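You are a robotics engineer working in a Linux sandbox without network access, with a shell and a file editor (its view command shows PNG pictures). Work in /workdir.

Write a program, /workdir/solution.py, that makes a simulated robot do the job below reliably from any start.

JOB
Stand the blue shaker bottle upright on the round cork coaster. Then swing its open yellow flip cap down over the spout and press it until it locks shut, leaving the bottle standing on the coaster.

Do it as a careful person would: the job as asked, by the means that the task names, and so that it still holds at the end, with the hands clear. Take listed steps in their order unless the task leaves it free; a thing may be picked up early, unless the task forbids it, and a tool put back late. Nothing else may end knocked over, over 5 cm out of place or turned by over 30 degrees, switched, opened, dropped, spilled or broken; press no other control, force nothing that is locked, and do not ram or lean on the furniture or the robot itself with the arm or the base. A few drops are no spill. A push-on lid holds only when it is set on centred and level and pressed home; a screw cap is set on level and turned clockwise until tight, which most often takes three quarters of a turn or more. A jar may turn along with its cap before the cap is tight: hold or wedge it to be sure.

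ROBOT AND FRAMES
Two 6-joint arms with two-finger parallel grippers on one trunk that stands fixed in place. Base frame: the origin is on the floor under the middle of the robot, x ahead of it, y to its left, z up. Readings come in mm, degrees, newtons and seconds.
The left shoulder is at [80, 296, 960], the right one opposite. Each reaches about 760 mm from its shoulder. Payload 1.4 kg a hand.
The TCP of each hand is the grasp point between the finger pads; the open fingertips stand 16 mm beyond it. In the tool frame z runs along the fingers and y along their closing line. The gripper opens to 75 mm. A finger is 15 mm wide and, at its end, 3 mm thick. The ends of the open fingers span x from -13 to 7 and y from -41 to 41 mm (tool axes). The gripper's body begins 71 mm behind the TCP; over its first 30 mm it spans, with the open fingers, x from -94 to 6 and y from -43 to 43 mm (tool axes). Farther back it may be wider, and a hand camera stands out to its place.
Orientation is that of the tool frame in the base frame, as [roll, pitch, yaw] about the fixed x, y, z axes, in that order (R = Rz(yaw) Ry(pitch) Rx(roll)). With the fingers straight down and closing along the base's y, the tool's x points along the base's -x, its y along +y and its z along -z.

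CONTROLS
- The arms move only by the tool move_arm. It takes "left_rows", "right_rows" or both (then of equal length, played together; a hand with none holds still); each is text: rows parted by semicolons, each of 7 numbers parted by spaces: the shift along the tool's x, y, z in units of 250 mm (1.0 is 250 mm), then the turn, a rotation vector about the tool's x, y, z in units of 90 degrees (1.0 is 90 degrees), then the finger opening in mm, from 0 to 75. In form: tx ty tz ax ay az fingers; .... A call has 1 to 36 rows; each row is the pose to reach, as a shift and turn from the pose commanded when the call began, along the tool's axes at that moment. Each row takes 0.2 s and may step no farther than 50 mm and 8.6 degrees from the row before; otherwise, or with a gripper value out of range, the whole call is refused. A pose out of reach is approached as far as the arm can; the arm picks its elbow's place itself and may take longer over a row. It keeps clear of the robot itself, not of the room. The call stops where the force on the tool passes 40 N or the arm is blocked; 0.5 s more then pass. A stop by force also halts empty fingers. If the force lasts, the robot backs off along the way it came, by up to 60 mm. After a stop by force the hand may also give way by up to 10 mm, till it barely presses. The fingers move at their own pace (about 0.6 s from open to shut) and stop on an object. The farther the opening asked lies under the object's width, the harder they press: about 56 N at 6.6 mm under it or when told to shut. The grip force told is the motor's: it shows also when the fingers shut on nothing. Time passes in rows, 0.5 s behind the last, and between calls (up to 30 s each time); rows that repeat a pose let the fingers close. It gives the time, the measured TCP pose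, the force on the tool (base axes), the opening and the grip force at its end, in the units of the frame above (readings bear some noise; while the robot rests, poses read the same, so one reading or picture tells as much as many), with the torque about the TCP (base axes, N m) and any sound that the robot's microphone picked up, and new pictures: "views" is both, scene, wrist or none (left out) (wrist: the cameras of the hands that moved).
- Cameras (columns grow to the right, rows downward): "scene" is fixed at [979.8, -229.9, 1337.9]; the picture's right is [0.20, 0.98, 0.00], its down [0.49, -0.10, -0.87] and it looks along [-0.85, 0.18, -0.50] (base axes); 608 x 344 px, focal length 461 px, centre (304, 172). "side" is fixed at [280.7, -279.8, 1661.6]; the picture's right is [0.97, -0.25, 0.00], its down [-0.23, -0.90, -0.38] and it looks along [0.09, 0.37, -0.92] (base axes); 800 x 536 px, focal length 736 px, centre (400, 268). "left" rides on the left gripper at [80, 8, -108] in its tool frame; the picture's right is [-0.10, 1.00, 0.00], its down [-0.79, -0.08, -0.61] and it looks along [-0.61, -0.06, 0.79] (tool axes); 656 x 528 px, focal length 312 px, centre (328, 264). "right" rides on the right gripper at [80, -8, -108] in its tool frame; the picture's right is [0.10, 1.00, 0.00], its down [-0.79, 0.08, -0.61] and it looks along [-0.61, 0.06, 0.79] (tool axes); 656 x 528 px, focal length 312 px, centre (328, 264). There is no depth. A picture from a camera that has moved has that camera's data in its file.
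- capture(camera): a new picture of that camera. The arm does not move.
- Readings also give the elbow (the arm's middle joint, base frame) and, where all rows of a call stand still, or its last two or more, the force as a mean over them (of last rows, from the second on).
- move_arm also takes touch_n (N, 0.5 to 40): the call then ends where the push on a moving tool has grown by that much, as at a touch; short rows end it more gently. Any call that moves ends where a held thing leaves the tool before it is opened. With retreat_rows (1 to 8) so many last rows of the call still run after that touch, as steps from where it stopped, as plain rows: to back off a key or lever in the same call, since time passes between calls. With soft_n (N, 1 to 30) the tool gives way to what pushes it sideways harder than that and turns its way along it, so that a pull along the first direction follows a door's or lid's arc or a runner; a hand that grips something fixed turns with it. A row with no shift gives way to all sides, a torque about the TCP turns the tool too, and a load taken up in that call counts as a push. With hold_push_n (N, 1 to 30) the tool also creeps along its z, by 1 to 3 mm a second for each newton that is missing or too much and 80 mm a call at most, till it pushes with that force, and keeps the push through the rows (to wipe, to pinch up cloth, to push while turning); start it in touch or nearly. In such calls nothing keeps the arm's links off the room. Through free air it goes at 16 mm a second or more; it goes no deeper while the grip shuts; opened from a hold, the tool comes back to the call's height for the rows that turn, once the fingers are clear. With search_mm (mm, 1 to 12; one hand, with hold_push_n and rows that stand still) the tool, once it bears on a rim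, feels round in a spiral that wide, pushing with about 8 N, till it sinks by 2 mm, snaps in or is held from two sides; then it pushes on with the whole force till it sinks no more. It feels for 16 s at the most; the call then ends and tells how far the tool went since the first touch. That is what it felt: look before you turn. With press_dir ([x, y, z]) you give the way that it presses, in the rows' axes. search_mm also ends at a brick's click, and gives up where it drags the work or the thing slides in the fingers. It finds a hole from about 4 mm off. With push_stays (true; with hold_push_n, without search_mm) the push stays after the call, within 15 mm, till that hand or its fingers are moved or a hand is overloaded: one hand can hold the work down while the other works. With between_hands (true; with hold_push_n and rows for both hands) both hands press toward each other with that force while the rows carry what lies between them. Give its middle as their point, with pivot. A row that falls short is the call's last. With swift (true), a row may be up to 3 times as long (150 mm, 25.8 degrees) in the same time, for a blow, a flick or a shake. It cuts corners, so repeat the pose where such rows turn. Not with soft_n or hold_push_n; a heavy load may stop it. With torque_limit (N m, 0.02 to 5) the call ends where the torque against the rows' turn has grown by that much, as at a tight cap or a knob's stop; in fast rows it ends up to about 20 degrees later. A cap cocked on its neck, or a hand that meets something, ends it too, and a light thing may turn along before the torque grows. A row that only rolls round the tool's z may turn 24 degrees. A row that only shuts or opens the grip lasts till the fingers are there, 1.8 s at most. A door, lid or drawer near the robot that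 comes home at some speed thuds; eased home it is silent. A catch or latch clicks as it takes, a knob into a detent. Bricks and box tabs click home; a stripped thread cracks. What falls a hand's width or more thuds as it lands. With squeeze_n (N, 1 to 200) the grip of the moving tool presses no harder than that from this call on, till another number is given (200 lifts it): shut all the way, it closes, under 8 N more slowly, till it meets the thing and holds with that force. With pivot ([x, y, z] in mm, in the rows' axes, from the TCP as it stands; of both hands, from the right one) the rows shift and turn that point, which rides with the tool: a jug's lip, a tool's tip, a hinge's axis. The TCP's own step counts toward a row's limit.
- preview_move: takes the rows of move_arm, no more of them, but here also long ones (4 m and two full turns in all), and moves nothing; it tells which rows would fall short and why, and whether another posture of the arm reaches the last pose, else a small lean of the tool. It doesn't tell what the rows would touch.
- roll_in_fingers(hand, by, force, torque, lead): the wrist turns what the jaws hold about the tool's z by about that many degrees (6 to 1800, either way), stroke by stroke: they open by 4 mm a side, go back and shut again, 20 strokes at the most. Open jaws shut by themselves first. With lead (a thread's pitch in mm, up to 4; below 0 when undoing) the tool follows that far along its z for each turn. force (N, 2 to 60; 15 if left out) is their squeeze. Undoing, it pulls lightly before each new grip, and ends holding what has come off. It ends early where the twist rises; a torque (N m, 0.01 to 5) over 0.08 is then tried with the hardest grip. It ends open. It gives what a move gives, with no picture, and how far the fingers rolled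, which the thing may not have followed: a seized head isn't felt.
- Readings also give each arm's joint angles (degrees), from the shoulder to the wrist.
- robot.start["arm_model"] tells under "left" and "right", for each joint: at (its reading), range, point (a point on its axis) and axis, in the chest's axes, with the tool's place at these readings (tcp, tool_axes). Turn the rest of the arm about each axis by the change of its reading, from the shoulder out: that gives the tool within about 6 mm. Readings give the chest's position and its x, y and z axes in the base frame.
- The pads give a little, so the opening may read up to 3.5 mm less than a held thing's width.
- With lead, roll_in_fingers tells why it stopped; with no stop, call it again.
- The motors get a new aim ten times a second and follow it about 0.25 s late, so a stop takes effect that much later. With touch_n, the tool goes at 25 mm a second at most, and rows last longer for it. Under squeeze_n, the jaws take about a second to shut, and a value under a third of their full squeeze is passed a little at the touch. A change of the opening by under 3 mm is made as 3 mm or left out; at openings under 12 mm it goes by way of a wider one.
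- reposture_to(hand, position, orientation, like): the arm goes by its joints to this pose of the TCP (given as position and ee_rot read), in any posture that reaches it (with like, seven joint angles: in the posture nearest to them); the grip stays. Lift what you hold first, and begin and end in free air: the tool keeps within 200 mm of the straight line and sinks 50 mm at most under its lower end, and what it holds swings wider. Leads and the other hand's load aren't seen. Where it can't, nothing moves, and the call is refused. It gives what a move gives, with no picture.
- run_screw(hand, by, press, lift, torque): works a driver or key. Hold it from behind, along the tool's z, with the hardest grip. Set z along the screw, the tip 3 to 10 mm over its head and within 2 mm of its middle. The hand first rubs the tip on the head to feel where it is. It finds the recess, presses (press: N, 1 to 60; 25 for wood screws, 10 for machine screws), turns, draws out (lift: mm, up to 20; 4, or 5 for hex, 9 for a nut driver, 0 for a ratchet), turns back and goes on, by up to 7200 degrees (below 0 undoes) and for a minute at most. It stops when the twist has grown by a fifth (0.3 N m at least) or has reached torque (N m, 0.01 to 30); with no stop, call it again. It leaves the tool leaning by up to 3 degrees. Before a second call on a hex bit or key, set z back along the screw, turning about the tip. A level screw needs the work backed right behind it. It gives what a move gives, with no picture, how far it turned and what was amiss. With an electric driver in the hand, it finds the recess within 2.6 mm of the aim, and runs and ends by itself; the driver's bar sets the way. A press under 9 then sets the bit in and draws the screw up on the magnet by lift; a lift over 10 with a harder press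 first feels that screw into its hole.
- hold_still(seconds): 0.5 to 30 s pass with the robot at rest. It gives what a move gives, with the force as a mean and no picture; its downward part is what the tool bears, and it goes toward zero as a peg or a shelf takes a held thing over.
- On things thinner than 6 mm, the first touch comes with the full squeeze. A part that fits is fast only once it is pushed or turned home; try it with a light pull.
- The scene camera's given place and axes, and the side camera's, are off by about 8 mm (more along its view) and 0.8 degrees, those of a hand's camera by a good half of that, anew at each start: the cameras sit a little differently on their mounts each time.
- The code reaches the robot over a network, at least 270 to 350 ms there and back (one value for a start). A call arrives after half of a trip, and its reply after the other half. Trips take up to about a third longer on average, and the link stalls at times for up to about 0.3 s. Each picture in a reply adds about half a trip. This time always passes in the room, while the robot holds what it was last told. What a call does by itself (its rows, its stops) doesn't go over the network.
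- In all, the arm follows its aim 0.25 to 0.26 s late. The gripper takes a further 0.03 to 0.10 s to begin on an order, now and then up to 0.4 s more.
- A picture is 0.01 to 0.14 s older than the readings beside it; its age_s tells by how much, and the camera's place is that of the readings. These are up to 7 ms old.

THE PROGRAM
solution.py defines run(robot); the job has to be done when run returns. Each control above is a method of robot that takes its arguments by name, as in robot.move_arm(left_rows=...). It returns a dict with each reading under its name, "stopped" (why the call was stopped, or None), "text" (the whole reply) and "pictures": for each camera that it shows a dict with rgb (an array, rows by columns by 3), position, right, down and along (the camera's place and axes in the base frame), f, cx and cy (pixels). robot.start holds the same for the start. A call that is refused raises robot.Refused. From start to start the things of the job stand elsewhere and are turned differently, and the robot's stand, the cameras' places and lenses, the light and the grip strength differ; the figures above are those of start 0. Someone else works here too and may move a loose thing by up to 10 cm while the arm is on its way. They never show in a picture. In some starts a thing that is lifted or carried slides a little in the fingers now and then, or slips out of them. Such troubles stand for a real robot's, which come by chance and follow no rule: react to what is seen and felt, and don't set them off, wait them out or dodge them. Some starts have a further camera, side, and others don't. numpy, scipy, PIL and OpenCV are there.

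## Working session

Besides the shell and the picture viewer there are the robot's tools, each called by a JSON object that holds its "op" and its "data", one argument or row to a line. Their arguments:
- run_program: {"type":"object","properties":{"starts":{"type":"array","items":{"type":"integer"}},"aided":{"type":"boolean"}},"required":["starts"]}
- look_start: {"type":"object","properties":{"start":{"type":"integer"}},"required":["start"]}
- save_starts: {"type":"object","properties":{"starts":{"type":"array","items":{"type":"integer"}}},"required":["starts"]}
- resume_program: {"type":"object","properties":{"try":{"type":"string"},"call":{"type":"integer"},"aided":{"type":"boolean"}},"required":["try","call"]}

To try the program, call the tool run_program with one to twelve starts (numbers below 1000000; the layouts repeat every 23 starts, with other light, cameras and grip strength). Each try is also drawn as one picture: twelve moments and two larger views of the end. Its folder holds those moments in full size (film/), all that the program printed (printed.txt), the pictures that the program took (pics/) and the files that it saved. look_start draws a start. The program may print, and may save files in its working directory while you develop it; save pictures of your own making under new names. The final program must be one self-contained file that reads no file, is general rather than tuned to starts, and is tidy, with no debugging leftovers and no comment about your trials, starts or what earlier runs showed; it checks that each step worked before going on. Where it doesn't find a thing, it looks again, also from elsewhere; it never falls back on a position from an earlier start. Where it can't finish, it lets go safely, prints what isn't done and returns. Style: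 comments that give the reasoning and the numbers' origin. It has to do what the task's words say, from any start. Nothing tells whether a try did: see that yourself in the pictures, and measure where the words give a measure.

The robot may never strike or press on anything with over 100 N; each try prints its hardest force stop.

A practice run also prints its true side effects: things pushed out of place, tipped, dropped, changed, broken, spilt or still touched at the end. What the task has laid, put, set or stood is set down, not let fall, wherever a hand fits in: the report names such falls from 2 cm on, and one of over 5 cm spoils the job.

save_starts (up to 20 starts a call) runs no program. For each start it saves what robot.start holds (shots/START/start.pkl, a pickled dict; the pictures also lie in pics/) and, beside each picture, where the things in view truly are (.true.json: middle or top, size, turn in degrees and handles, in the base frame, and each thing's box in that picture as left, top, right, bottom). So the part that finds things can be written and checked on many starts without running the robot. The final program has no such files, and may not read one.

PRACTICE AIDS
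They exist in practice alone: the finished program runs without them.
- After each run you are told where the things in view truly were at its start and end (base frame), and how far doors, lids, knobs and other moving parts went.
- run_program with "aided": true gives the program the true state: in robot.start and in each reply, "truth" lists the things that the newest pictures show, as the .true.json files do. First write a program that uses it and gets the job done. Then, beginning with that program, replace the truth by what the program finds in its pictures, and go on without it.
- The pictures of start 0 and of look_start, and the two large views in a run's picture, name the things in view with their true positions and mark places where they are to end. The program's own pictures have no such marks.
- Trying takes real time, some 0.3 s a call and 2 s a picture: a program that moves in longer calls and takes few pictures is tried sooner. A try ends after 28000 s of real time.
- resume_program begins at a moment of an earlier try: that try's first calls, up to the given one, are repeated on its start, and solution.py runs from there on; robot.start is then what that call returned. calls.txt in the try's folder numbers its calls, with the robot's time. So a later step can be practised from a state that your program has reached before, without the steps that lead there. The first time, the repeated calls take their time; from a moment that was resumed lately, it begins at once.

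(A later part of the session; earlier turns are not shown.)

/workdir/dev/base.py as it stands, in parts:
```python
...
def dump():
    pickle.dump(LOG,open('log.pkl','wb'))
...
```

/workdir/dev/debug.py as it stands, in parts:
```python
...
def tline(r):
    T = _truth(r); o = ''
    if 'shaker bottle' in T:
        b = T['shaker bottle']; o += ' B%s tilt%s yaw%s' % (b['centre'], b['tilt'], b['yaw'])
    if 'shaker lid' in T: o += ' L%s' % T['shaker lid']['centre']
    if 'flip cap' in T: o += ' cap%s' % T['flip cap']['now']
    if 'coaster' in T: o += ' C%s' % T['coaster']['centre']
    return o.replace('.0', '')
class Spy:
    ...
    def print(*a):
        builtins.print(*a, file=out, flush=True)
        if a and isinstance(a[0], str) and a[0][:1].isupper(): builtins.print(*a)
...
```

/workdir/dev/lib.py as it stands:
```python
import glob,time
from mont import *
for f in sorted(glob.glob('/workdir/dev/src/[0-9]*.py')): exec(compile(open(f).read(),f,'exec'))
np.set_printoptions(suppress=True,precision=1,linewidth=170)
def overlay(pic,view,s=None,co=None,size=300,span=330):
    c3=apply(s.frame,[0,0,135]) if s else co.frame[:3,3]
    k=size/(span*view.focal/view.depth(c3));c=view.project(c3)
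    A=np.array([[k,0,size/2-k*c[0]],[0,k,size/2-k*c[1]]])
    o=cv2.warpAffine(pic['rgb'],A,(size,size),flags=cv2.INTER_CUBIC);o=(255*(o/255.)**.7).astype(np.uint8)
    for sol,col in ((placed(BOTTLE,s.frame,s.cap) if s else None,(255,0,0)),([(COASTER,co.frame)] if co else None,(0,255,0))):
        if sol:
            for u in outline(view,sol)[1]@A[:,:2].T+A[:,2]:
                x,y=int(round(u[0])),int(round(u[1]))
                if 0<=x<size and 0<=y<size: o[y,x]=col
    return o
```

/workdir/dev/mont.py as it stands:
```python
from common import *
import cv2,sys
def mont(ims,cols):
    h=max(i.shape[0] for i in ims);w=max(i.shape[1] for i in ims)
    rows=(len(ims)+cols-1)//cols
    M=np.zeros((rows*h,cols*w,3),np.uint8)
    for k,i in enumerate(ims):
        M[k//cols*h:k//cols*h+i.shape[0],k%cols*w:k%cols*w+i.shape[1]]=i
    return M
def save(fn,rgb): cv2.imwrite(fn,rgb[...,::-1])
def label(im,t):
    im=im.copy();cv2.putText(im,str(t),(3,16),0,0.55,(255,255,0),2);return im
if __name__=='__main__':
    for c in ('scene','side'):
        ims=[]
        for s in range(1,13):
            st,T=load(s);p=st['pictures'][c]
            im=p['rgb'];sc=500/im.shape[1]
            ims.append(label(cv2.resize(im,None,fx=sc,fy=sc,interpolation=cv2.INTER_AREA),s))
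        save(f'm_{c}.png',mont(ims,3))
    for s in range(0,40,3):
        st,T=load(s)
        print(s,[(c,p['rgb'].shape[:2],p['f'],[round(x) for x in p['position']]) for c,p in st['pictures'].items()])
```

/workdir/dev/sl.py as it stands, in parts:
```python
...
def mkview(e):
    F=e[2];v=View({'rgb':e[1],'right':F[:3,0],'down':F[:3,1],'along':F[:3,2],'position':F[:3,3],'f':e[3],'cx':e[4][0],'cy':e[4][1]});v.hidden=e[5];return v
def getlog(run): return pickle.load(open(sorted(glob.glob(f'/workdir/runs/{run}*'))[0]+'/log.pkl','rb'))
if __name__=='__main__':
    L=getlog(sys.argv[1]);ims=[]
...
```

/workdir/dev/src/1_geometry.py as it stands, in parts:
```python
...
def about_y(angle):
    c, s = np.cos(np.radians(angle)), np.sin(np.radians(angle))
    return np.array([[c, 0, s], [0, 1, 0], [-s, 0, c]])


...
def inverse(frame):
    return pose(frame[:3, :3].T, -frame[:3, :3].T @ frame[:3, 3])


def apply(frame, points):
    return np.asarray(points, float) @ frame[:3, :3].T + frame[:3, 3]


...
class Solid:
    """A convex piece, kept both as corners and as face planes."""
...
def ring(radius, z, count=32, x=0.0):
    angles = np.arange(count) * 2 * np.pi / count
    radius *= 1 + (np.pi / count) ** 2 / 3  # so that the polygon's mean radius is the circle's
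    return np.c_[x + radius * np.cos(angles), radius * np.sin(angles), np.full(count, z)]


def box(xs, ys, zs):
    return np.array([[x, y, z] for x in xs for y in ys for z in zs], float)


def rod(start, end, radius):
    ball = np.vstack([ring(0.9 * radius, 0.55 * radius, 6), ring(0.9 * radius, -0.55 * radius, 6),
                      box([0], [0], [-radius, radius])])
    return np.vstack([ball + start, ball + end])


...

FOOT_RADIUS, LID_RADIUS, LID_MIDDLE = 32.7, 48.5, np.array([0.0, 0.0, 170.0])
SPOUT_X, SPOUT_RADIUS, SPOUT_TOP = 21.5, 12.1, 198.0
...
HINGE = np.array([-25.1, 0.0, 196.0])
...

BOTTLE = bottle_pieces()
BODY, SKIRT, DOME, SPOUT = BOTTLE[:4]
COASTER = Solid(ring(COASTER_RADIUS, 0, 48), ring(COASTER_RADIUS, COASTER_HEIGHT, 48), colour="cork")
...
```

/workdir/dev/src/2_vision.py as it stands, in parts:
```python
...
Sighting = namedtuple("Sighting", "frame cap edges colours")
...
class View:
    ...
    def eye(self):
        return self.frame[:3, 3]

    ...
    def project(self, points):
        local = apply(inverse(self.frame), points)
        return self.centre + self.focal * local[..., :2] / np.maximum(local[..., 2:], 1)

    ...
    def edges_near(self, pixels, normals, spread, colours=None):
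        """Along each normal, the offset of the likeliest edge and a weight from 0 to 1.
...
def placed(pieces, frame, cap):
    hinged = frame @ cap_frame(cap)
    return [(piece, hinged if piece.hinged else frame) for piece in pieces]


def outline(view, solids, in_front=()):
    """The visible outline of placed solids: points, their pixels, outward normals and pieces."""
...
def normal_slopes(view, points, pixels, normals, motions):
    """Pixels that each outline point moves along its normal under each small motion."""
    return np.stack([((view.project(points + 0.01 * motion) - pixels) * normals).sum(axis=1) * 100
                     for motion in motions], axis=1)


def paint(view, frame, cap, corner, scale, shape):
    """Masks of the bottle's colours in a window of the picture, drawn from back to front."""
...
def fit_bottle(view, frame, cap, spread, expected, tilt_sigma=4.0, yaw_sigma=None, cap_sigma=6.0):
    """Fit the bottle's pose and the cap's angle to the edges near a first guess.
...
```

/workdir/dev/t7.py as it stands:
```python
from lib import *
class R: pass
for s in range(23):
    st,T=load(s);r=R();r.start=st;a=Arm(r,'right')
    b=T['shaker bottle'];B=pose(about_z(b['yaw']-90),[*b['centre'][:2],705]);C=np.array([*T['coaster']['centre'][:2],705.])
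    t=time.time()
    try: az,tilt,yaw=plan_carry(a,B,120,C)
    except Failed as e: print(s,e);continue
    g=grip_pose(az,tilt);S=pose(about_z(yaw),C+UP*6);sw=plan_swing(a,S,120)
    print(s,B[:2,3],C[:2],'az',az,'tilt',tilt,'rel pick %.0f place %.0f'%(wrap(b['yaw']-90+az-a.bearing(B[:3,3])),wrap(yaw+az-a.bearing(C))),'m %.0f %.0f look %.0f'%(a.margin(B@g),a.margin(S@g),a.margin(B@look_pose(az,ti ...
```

View /workdir/dev/m.png

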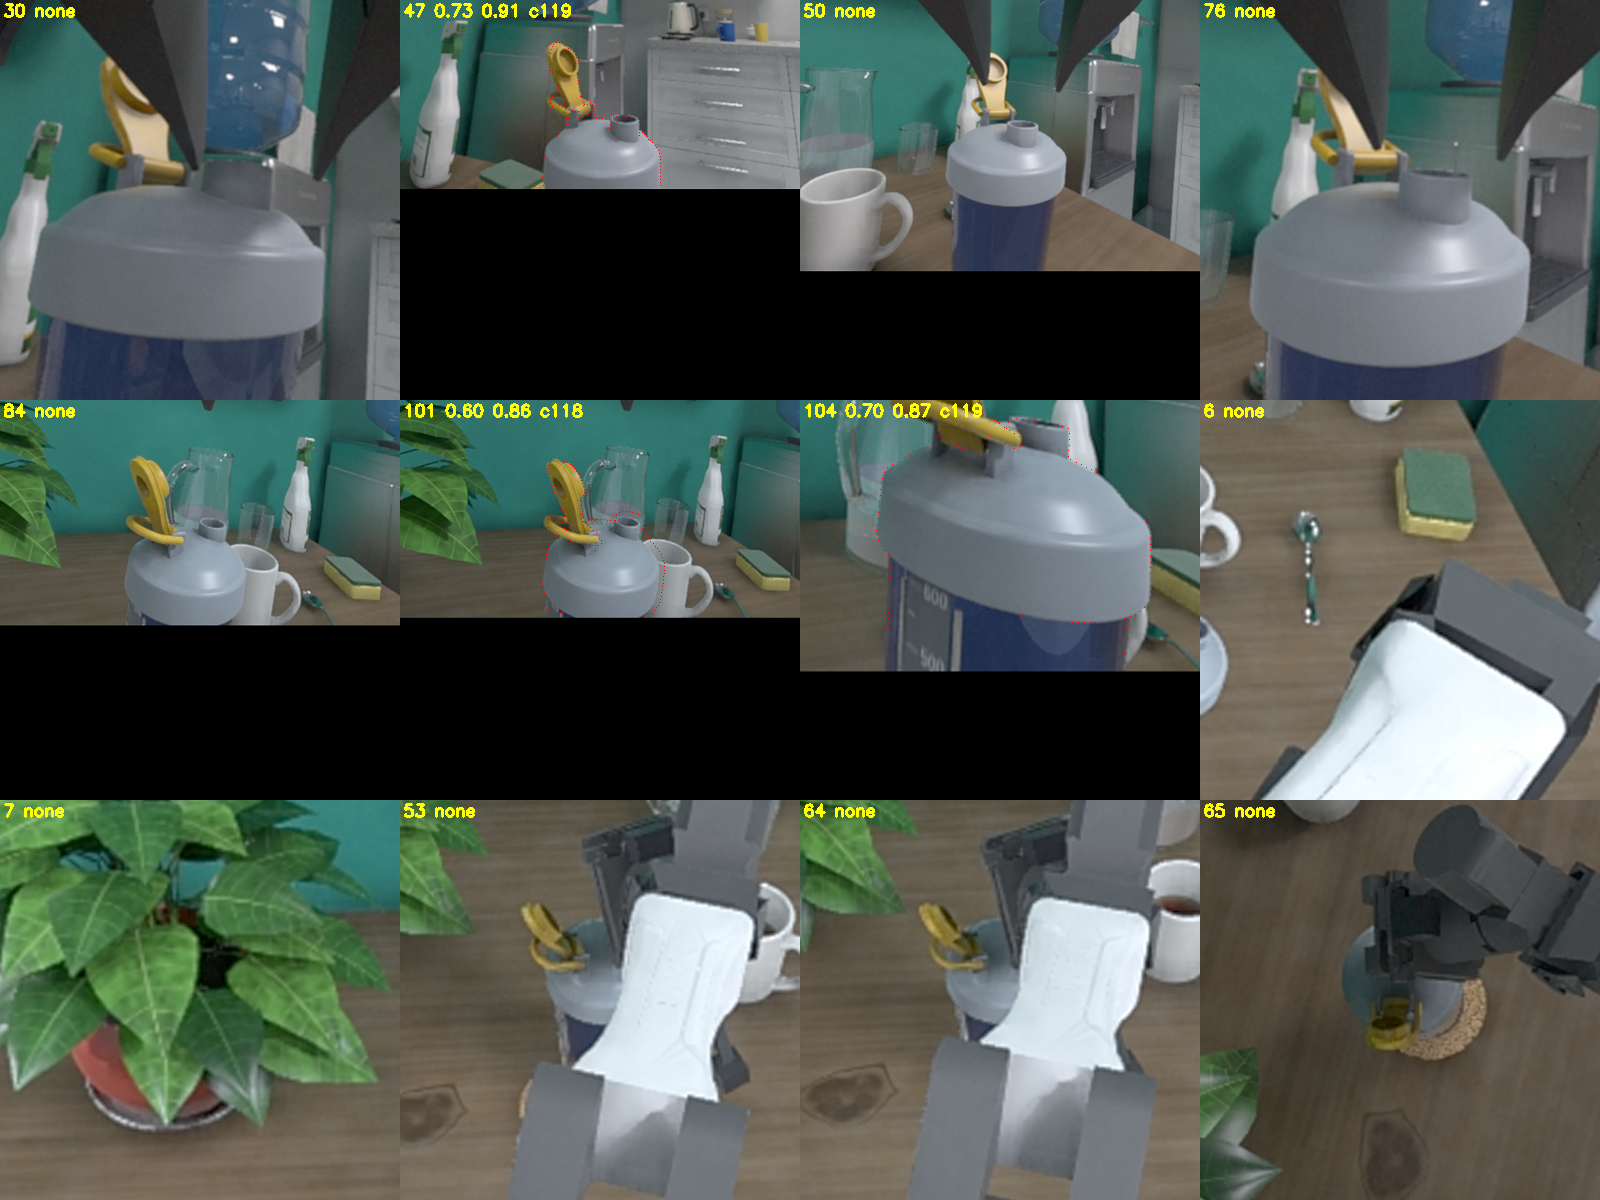

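```bash
cd /workdir/dev; export OMP_NUM_THREADS=1
cat > data.py <<'E'
# collects wrist/fixed pictures with the guesses used and the truth
from sl import *
def tr(r):
    t=r.get('truth') or []
    return {x['name']:x for x in (t['things'] if isinstance(t,dict) else t)}
def collect(runs):
    D=[]
    for run in runs:
        L=getlog(run);cam={};T={};seen={}
        for k,e in enumerate(L):
            if not e[0].startswith('find'):
                T={**T,**tr(e[3])}
                if e[0]=='capture': cam[id(e[3]['pictures'][e[2]['camera']]['rgb'])]=(e[2]['camera'],T)
            elif e[0]=='find_bottle' and id(e[1]) in cam:
                if id(e[1]) not in seen:
                    seen[id(e[1])]=d=dict(run=run,k=k,e=e,cam=cam[id(e[1])][0],T=cam[id(e[1])][1],fit=None);D.append(d)
                if e[-1] and seen[id(e[1])]['fit'] is None: seen[id(e[1])]['fit']=Sighting(*e[-1])
    return D
E
cat > shape2.py <<'E'
from data import *
P0=dict(foot=32.7,body=42.5,sk0=151.,sk0r=47.9,sk1=171.6,sk2=173.5,sk2r=47.4,d0r=46.,d0=174.,d1=179.7,d2=184.2,d3=187.4,d4=189.5,d5=190.4,
 sx=21.5,sr=12.1,st=198.,lx0=-5.,lx1=5.,ly0=10.9,ly1=14.3,lz=3.,lb0=-5.,lb1=5.,
 hu=45.7,hr=17.1,hr2=16.1,w0=3.1,w1=8.3,tu=57.,tr=12.,tw0=3.1,tw1=6.,nu=18.,ny=9.6,n0=-2.,nw0=3.1,pr=14.2,pr2=14.2,pw=-3.3,br=4.,
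 la=18.,lr=2.3,y0=16.6,o0=-1.,lc=13.,lo=19.,lw=18.3)
def pieces(p):
    g=type('P',(),p)
    neck=box([g.nu],[-g.ny,g.ny],[g.nw0,g.w1]);barrel=ring(g.br,0.,10)[:,[0,2,1]]
    ang=np.radians([90,64,38,13]);half=[(g.o0,g.y0)]+list(zip(g.lc+g.lo*np.cos(ang),g.lw*np.sin(ang)))
    loop=[HINGE+about_y(g.la)@[-o,s,0] for o,s in half+[(o,-s) for o,s in half[::-1]]]
    return [
      ([ring(g.foot-4,0),ring(g.foot,4),ring(g.body,152)],'blue',False),
      ([ring(g.sk0r,g.sk0),ring(48.5,g.sk0+1),ring(48.5,g.sk1),ring(g.sk2r,g.sk2)],'grey',False),
      ([ring(g.d0r,g.d0),ring(41,g.d1),ring(35,g.d2),ring(27,g.d3),ring(17,g.d4),ring(6,g.d5)],'grey',False),
      ([ring(g.sr,180,20,g.sx),ring(g.sr,g.st,20,g.sx)],'grey',False),
      *[([HINGE+box([g.lx0,g.lx1],[s*g.ly0,s*g.ly1],[g.lz]),HINGE+box([g.lb0,g.lb1],[s*g.ly0,s*g.ly1],[-11])],'grey',False) for s in(-1,1)],
      ([ring(g.hr,g.w0,20,g.hu),ring(g.hr2,g.w1,20,g.hu),neck,ring(g.tr,g.tw0,16,g.tu),ring(g.tr-.5,g.tw1,16,g.tu)],'yellow',True),
      ([ring(g.pr,g.pw,20,g.hu),ring(g.pr2,4,20,g.hu)],'yellow',True),
      ([box([g.n0,g.nu+2],[-g.ny,g.ny],[g.nw0,g.w1])],'yellow',True),
      ([barrel+[0,g.ny,0],barrel-[0,g.ny,0]],'yellow',True),
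      *[([rod(a,b,g.lr)],'yellow',False) for a,b in zip(loop,loop[1:])]]
import lib
def install(p):
    B=[Solid(*c,colour=col,hinged=h) for c,col,h in pieces(p)]
    lib.BOTTLE=B;lib.BODY,lib.SKIRT,lib.DOME,lib.SPOUT=B[:4];return B
if __name__=='__main__':
    D=[d for d in collect(['008','009','010_start2','010_start5','010_start8','010_start14','010_start21']) if d['cam']=='right' and d['fit'] and 'flip cap' in d['T']]
    D=[d for i,d in enumerate(D) if i%2==0 or d['T']['flip cap']['now']<50];print(len(D))
    for d in D: d['v']=mkview(d['e']);d['F']=d['fit'].frame;d['cap']=d['T']['flip cap']['now']
    p=dict(P0);names=list(p)
    for it,spread in enumerate((4,3,3,2,2,1.5,1.5,1.2,1.2,1)):
        B=install(p);base=[np.vstack(c) for c,_,_ in pieces(p)]
        dC=[[(np.vstack(c)-b)/.01 for (c,_,_),b in zip(pieces({**p,n:p[n]+.01}),base)] for n in names]
        dC=[np.stack([dC[i][j] for i in range(len(names))]) for j in range(len(B))]
        H=np.eye(len(names))/.4**2;G=np.array([(P0[n]-p[n])/3**2 for n in names]);Q=[];per=np.zeros((len(B),2))
        for d in D:
            v=d['v'];s=lib.fit_bottle(v,d['F'],d['cap'],3,d['F'],cap_sigma=.01);d['F']=s.frame;Q.append(s.edges)
            if s.edges<.6: continue
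            sol=placed(B,s.frame,d['cap']);pts,px,nr,ow=lib.outline(v,sol)
            off,w=v.edges_near(px,nr,spread,np.array([b.colour for b in B])[ow])
            np.add.at(per,ow,np.c_[(np.abs(off)<1)&(w>.12),np.ones(len(w))])
            mot=np.zeros((len(names),len(pts),3))
            for j,(pc,fr) in enumerate(sol):
                r=np.flatnonzero(ow==j)
                if not len(r): continue
                h=cv2.convexHull(v.project(apply(fr,pc.corners)).astype(np.float32),returnPoints=False)[:,0];h2=np.roll(h,-1)
                loc=apply(inverse(fr),pts[r]);a,b=pc.corners[h],pc.corners[h2]
                t=(((loc[:,None]-a)*(b-a)).sum(2)/(((b-a)**2).sum(1)+1e-9)).clip(0,1)
                k=np.linalg.norm(a+t[...,None]*(b-a)-loc[:,None],axis=2).argmin(1);t=t[np.arange(len(r)),k][None,:,None]
                mot[:,r]=(dC[j][:,h[k]]*(1-t)+dC[j][:,h2[k]]*t)@fr[:3,:3].T
            mid=apply(s.frame,LID_MIDDLE)
            Jp=normal_slopes(v,pts,px,nr,[np.cross(np.radians(e),pts-mid) for e in np.eye(3)]+list(np.eye(3)));Js=normal_slopes(v,pts,px,nr,mot)
            W=w/(1+(off/spread)**2)/spread**2
            A=np.linalg.inv(Jp.T@(Jp*W[:,None])+np.eye(6)*.01);C=Js.T@(Jp*W[:,None])
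            H+=Js.T@(Js*W[:,None])-C@A@C.T;G+=Js.T@(W*off)-C@A@(Jp.T@(W*off))
        st=np.linalg.solve(H,G)
        for n,x in zip(names,st): p[n]+=1.5*x
        print(it,'q %.3f min %.2f'%(np.mean(Q),min(Q)),(100*per[:,0]/per[:,1]).round(),flush=True)
    print({n:round(float(p[n]),1) for n in names});pickle.dump(p,open('shape2.pkl','wb'))
E
time python shape2.py
```

```text
87
0 q 0.655 min 0.53 [36. 92. 48. 67. 22. 28. 59. 46. 62. 37. 38. 54. 46. 50. 39. 32. 32. 41. 51.]
1 q 0.762 min 0.59 [37. 95. 78. 77. 54. 39. 68. 79. 75. 63. 59. 70. 64. 66. 69. 67. 66. 74. 64.]
2 q 0.811 min 0.65 [40. 97. 81. 80. 61. 43. 75. 85. 78. 68. 70. 77. 72. 73. 72. 76. 80. 85. 82.]
3 q 0.832 min 0.64 [44. 98. 83. 83. 69. 52. 82. 89. 83. 73. 77. 81. 79. 77. 76. 81. 86. 89. 88.]
4 q 0.843 min 0.67 [46. 98. 84. 83. 67. 54. 86. 89. 84. 75. 78. 80. 82. 79. 76. 81. 85. 90. 89.]
5 q 0.846 min 0.67 [47. 98. 84. 85. 67. 55. 87. 89. 85. 75. 78. 80. 83. 82. 79. 84. 86. 89. 89.]
6 q 0.848 min 0.68 [47. 98. 84. 85. 67. 56. 88. 89. 88. 74. 78. 81. 83. 83. 79. 85. 87. 89. 90.]
7 q 0.849 min 0.66 [47. 98. 84. 86. 66. 56. 88. 89. 87. 75. 80. 81. 84. 84. 80. 85. 88. 90. 90.]
8 q 0.848 min 0.64 [47. 98. 84. 85. 67. 56. 88. 89. 87. 74. 81. 81. 85. 85. 80. 85. 87. 90. 89.]
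9 q 0.849 min 0.65 [47. 98. 84. 86. 66. 56. 88. 89. 86. 73. 80. 81. 85. 85. 80. 84. 87. 90. 90.]
{'foot': 30.1, 'body': 40.9, 'sk0': 150.3, 'sk0r': 47.7, 'sk1': 170.4, 'sk2': 172.2, 'sk2r': 47.3, 'd0r': 44.9, 'd0': 172.6, 'd1': 177.4, 'd2': 182.7, 'd3': 185.6, 'd4': 188.2, 'd5': 188.8, 'sx': 21.2, 'sr': 12.1, 'st': 197.3, 'lx0': -6.1, 'lx1': 6.1, 'ly0': 11.2, 'ly1': 13.7, 'lz': 4.7, 'lb0': -6.5, 'lb1': 6.3, 'hu': 46.1, 'hr': 17.2, 'hr2': 16.5, 'w0': 2.2, 'w1': 8.1, 'tu': 52.5, 'tr': 16.2, 'tw0': 2.8, 'tw1': 8.0, 'nu': 12.4, 'ny': 9.4, 'n0': -3.0, 'nw0': 2.6, 'pr': 14.8, 'pr2': 15.1, 'pw': -4.3, 'br': 4.5, 'la': 14.4, 'lr': 2.7, 'y0': 16.9, 'o0': 2.0, 'lc': 17.6, 'lo': 17.1, 'lw': 17.8}
real	1m24.731s
user	1m22.862s
sys	0m1.788s
```

```bash
cd /workdir/dev; export OMP_NUM_THREADS=1
python - <<'E'
p='src/1_geometry.py';s=open(p).read()
i=s.index("FOOT_RADIUS, LID_RADIUS");j=s.index("BOTTLE = bottle_pieces()")
s=s[:i]+'''LID_MIDDLE = np.array([0.0, 0.0, 170.0])
SPOUT_X, SPOUT_RADIUS, SPOUT_TOP = 21.2, 12.1, 197.3
DOME_AT_SPOUT = 187.2           # height of the lid beside the spout
HINGE = np.array([-25.1, 0.0, 196.0])
CAP_BACK = 8.1                  # the cap's outer face, from the hinge
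CAP_OPEN = 120.0                # where an open cap usually stands; it is measured anew
BOTTLE_TOP = 266.0              # with the cap straight up
COASTER_RADIUS, COASTER_HEIGHT = 50.0, 6.0
TABLE_GUESS = 705.0             # only seeds the searches; heights used for moves are measured


def bottle_pieces():
    def lathed(*profile):
        return [ring(radius, z) for radius, z in profile]

    barrel = ring(4.5, 0.0, 10)[:, [0, 2, 1]]
    # The carry loop lies back from the hinge, rising by 14 degrees.
    half = [(2.0, 16.9), (17.6, 17.8), (25.1, 16.0), (31.1, 11.0), (34.3, 4.0)]
    loop = [HINGE + about_y(14.4) @ [-out, side, 0]
            for out, side in half + [(out, -side) for out, side in half[::-1]]]
    return [
        Solid(*lathed((27, 0), (31, 4), (41.2, 152)), colour="blue"),
        Solid(*lathed((47.7, 150.3), (48.5, 151.3), (48.5, 170.4), (47.3, 172.2)), colour="grey"),
        Solid(*lathed((44.9, 172.6), (41, 177.4), (35, 182.7), (27, 185.6), (17, 188.2), (6, 188.8)),
              colour="grey"),
        Solid(ring(SPOUT_RADIUS, 180, 20, SPOUT_X), ring(SPOUT_RADIUS, SPOUT_TOP, 20, SPOUT_X),
              colour="grey"),
        *[Solid(HINGE + box([-6.2, 6.2], [side * 11.2, side * 13.7], [-11, 4.7]), colour="grey")
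          for side in (-1, 1)],
        # The cap: head, collar, neck and hinge barrel.
        Solid(ring(17.2, 2.2, 20, 46.1), ring(16.5, CAP_BACK, 20, 46.1), ring(16.2, 2.8, 16, 52.5),
              ring(15.7, CAP_BACK, 16, 52.5), box([12.4], [-9.4, 9.4], [2.6, CAP_BACK]),
              colour="yellow", hinged=True),
        Solid(ring(14.8, -4.3, 20, 46.1), ring(15.1, 4, 20, 46.1), colour="yellow", hinged=True),
        Solid(box([-3, 14.4], [-9.4, 9.4], [2.6, CAP_BACK]), colour="yellow", hinged=True),
        Solid(barrel + [0, 9.4, 0], barrel - [0, 9.4, 0], colour="yellow", hinged=True),
        *[Solid(rod(a, b, 2.7), colour="yellow") for a, b in zip(loop, loop[1:])],
    ]


'''+s[j:]
s=s.replace("BODY, SKIRT, DOME, SPOUT = BOTTLE[:4]","SPOUT = BOTTLE[3]")
open(p,'w').write(s)
E
grep -n "FOOT_RADIUS\|LID_RADIUS\|CAP_LENGTH\|BODY,\|SKIRT\|DOME\b" src/*.py
python - <<'E'
from data import *
L=getlog('010_start2')
for k,pts in ((50,None),(76,None),(47,None)):
    e=L[k];v=mkview(e);s=fit_bottle(v,e[6][0],120,6,e[6][0]);s=fit_bottle(v,s.frame,120,6,e[6][0]);print(s[1:])
    m=paint(v,s.frame,s.cap,np.zeros(2),1,v.hidden.shape)['yellow']&(v.hidden==0)
    px=e[1][m];px=px[np.argsort(px[:,2])];print(px[np.linspace(0,len(px)-1,14).astype(int)].tolist())
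E
```

```text
(np.float64(125.92245848811794), 0.7608695652173914, 0.28126174211502075)
[[79, 57, 5], [109, 83, 27], [42, 46, 36], [87, 80, 46], [56, 66, 59], [119, 100, 79], [205, 167, 96], [199, 167, 110], [182, 157, 117], [221, 186, 124], [222, 188, 129], [217, 185, 134], [224, 191, 140], [175, 170, 169]]
(np.float64(122.55698835344623), 0.8129032258064516, 0.5289497375488281)
[[38, 26, 1], [56, 45, 21], [102, 79, 24], [56, 47, 27], [119, 92, 31], [84, 70, 35], [99, 89, 41], [88, 76, 50], [110, 91, 61], [161, 132, 86], [202, 171, 118], [202, 177, 143], [216, 189, 154], [226, 199, 162]]
(np.float64(119.71812293182056), 0.8488372093023255, 0.9156587107951661)
[[68, 42, 0], [83, 62, 5], [73, 56, 12], [73, 52, 17], [80, 65, 22], [107, 85, 29], [126, 95, 34], [138, 109, 40], [162, 123, 44], [165, 126, 48], [178, 137, 50], [88, 80, 55], [113, 97, 62], [154, 127, 87]]
```

```bash
cd /workdir/dev; export OMP_NUM_THREADS=1; head -36 ../runs/010_start1/trace.txt | cut -c1-160; python t7.py | sed -n '2p;16p'; python sl.py 010_start1 $(seq -s, 0 28) 330
```

```text
#1 t3 l p[ 239.5  329.8 1041.6] F[ 0.4 -1.1  1. ] w75.1    B[616, -98, 789] tilt0 yaw109 L[616, -98, 881] cap120 C[355, -51, 708]
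#2 t5 r p[ 349.5 -319.9  999.3] F[-0.3  0.4 -1.2] w75.1    B[616, -98, 789] tilt0 yaw109 L[616, -98, 881] cap120 C[355, -51, 708]
   5 find_bottle [620.8 -88.5 710.1] yaw 19 lean 0.9 cap 121.5 q 0.77 0.83
   6 find_coaster [339.  -42.7 691.2] yaw 0 lean 0.0 cap 0.0 q 1.00 1.00
   7 find_coaster [350.5 -41.9 703.7] yaw 0 lean 0.0 cap 0.0 q 1.00 1.00
   8 find_bottle none
   9 find_bottle [615.  -93.2 705.4] yaw 24 lean 2.5 cap 115.8 q 0.66 0.76
   10 find_coaster [347.7 -45.9 696.6] yaw 0 lean 0.0 cap 0.0 q 1.00 1.00
   11 find_coaster [347.4 -45.5 699.2] yaw 0 lean 0.0 cap 0.0 q 1.00 1.00
   12 find_coaster [367.9 -51.9 688.7] yaw 0 lean 0.0 cap 0.0 q 0.94 1.00
survey [616.4 -91.4 704.6] [354.  -47.8 696.7] [-268.7   47.5   -0. ] [array([-270.3,   46.6,   -6.4]), array([-267.6,   47.7,   -6.2])]
MISHAP the arm cannot reach both the bottle and the coaster
#6 t14 r p[ 400.  -172.6 1007.2] F[3.5 0.4 1.9] w75.1    B[616, -98, 789] tilt0 yaw109 L[616, -98, 881] cap120 C[355, -51, 708]
   17 find_bottle [619.5 -88.8 709.2] yaw 19 lean 1.1 cap 122.5 q 0.76 0.82
   18 find_coaster [341.  -42.8 693.2] yaw 0 lean 0.0 cap 0.0 q 1.00 1.00
   19 find_coaster [350.  -42.2 702.9] yaw 0 lean 0.0 cap 0.0 q 1.00 1.00
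   20 find_bottle [616.2 -92.9 705. ] yaw 24 lean 2.8 cap 115.3 q 0.67 0.76
   21 find_coaster [347.6 -46.  696.8] yaw 0 lean 0.0 cap 0.0 q 1.00 1.00
   22 find_coaster [347.3 -45.7 698.8] yaw 0 lean 0.0 cap 0.0 q 1.00 1.00
   23 find_bottle [632.5 -93.8 720.3] yaw 19 lean 3.0 cap 116.6 q 0.79 0.75
   24 find_coaster [372.7 -40.  706.1] yaw 0 lean 0.0 cap 0.0 q 0.58 1.00
   25 find_coaster [369.8 -44.  713.1] yaw 0 lean 0.0 cap 0.0 q 0.54 1.00
survey [622.1 -91.3 716.8] [357.7 -42.8 708.4] [-268.1   47.6   -0. ] [array([-269.5,   46.6,   -6.3]), array([-268.8,   47.3,   -6.2]), array([-262.7,   49.8, 
MISHAP the arm cannot reach both the bottle and the coaster
#10 t20 r p[ 403.9 -172.  1018.1] F[-3.4 -2.  -1.7] w75.1    B[616, -98, 789] tilt0 yaw109 L[616, -98, 881] cap120 C[355, -51, 708]
   30 find_bottle [619.9 -88.7 709.4] yaw 19 lean 1.0 cap 123.1 q 0.76 0.82
   31 find_coaster [341.1 -42.8 693.2] yaw 0 lean 0.0 cap 0.0 q 1.00 1.00
   32 find_coaster [350.2 -42.2 703.1] yaw 0 lean 0.0 cap 0.0 q 1.00 1.00
   33 find_bottle [616.  -90.9 705. ] yaw 23 lean 2.8 cap 114.9 q 0.67 0.76
   34 find_coaster [347.6 -46.  696.7] yaw 0 lean 0.0 cap 0.0 q 1.00 1.00
   35 find_coaster [347.4 -45.7 698.8] yaw 0 lean 0.0 cap 0.0 q 1.00 1.00
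   36 find_bottle [632.  -94.1 719.2] yaw 19 lean 2.9 cap 116.4 q 0.80 0.75
   37 find_coaster [372.2 -40.8 705.8] yaw 0 lean 0.0 cap 0.0 q 0.50 1.00
   38 find_coaster [369.7 -44.6 712.5] yaw 0 lean 0.0 cap 0.0 q 0.50 1.00
survey [622.2 -90.8 715.6] [357.5 -43.  707.9] [-268.    46.9   -0. ] [array([-269.7,   46.5,   -6.3]), array([-268.6,   45.2,   -6.2]), array([-262.3,   49.5, 
MISHAP the arm cannot reach both the bottle and the coasterTraceback (most recent call last):
  File "/workdir/dev/t7.py", line 7, in <module>
    try: az,tilt,yaw=plan_carry(a,B,120,C)
                     ~~~~~~~~~~^^^^^^^^^^^
  File "/workdir/dev/src/4_plan.py", line 108, in plan_carry
    raise Mishap("the arm cannot reach both the bottle and the coaster")
lib.Mishap: the arm cannot reach both the bottle and the coaster

During handling of the above exception, another exception occurred:

Traceback (most recent call last):
  File "/workdir/dev/t7.py", line 8, in <module>
    except Failed as e: print(s,e);continue
           ^^^^^^
NameError: name 'Failed' is not defined
```

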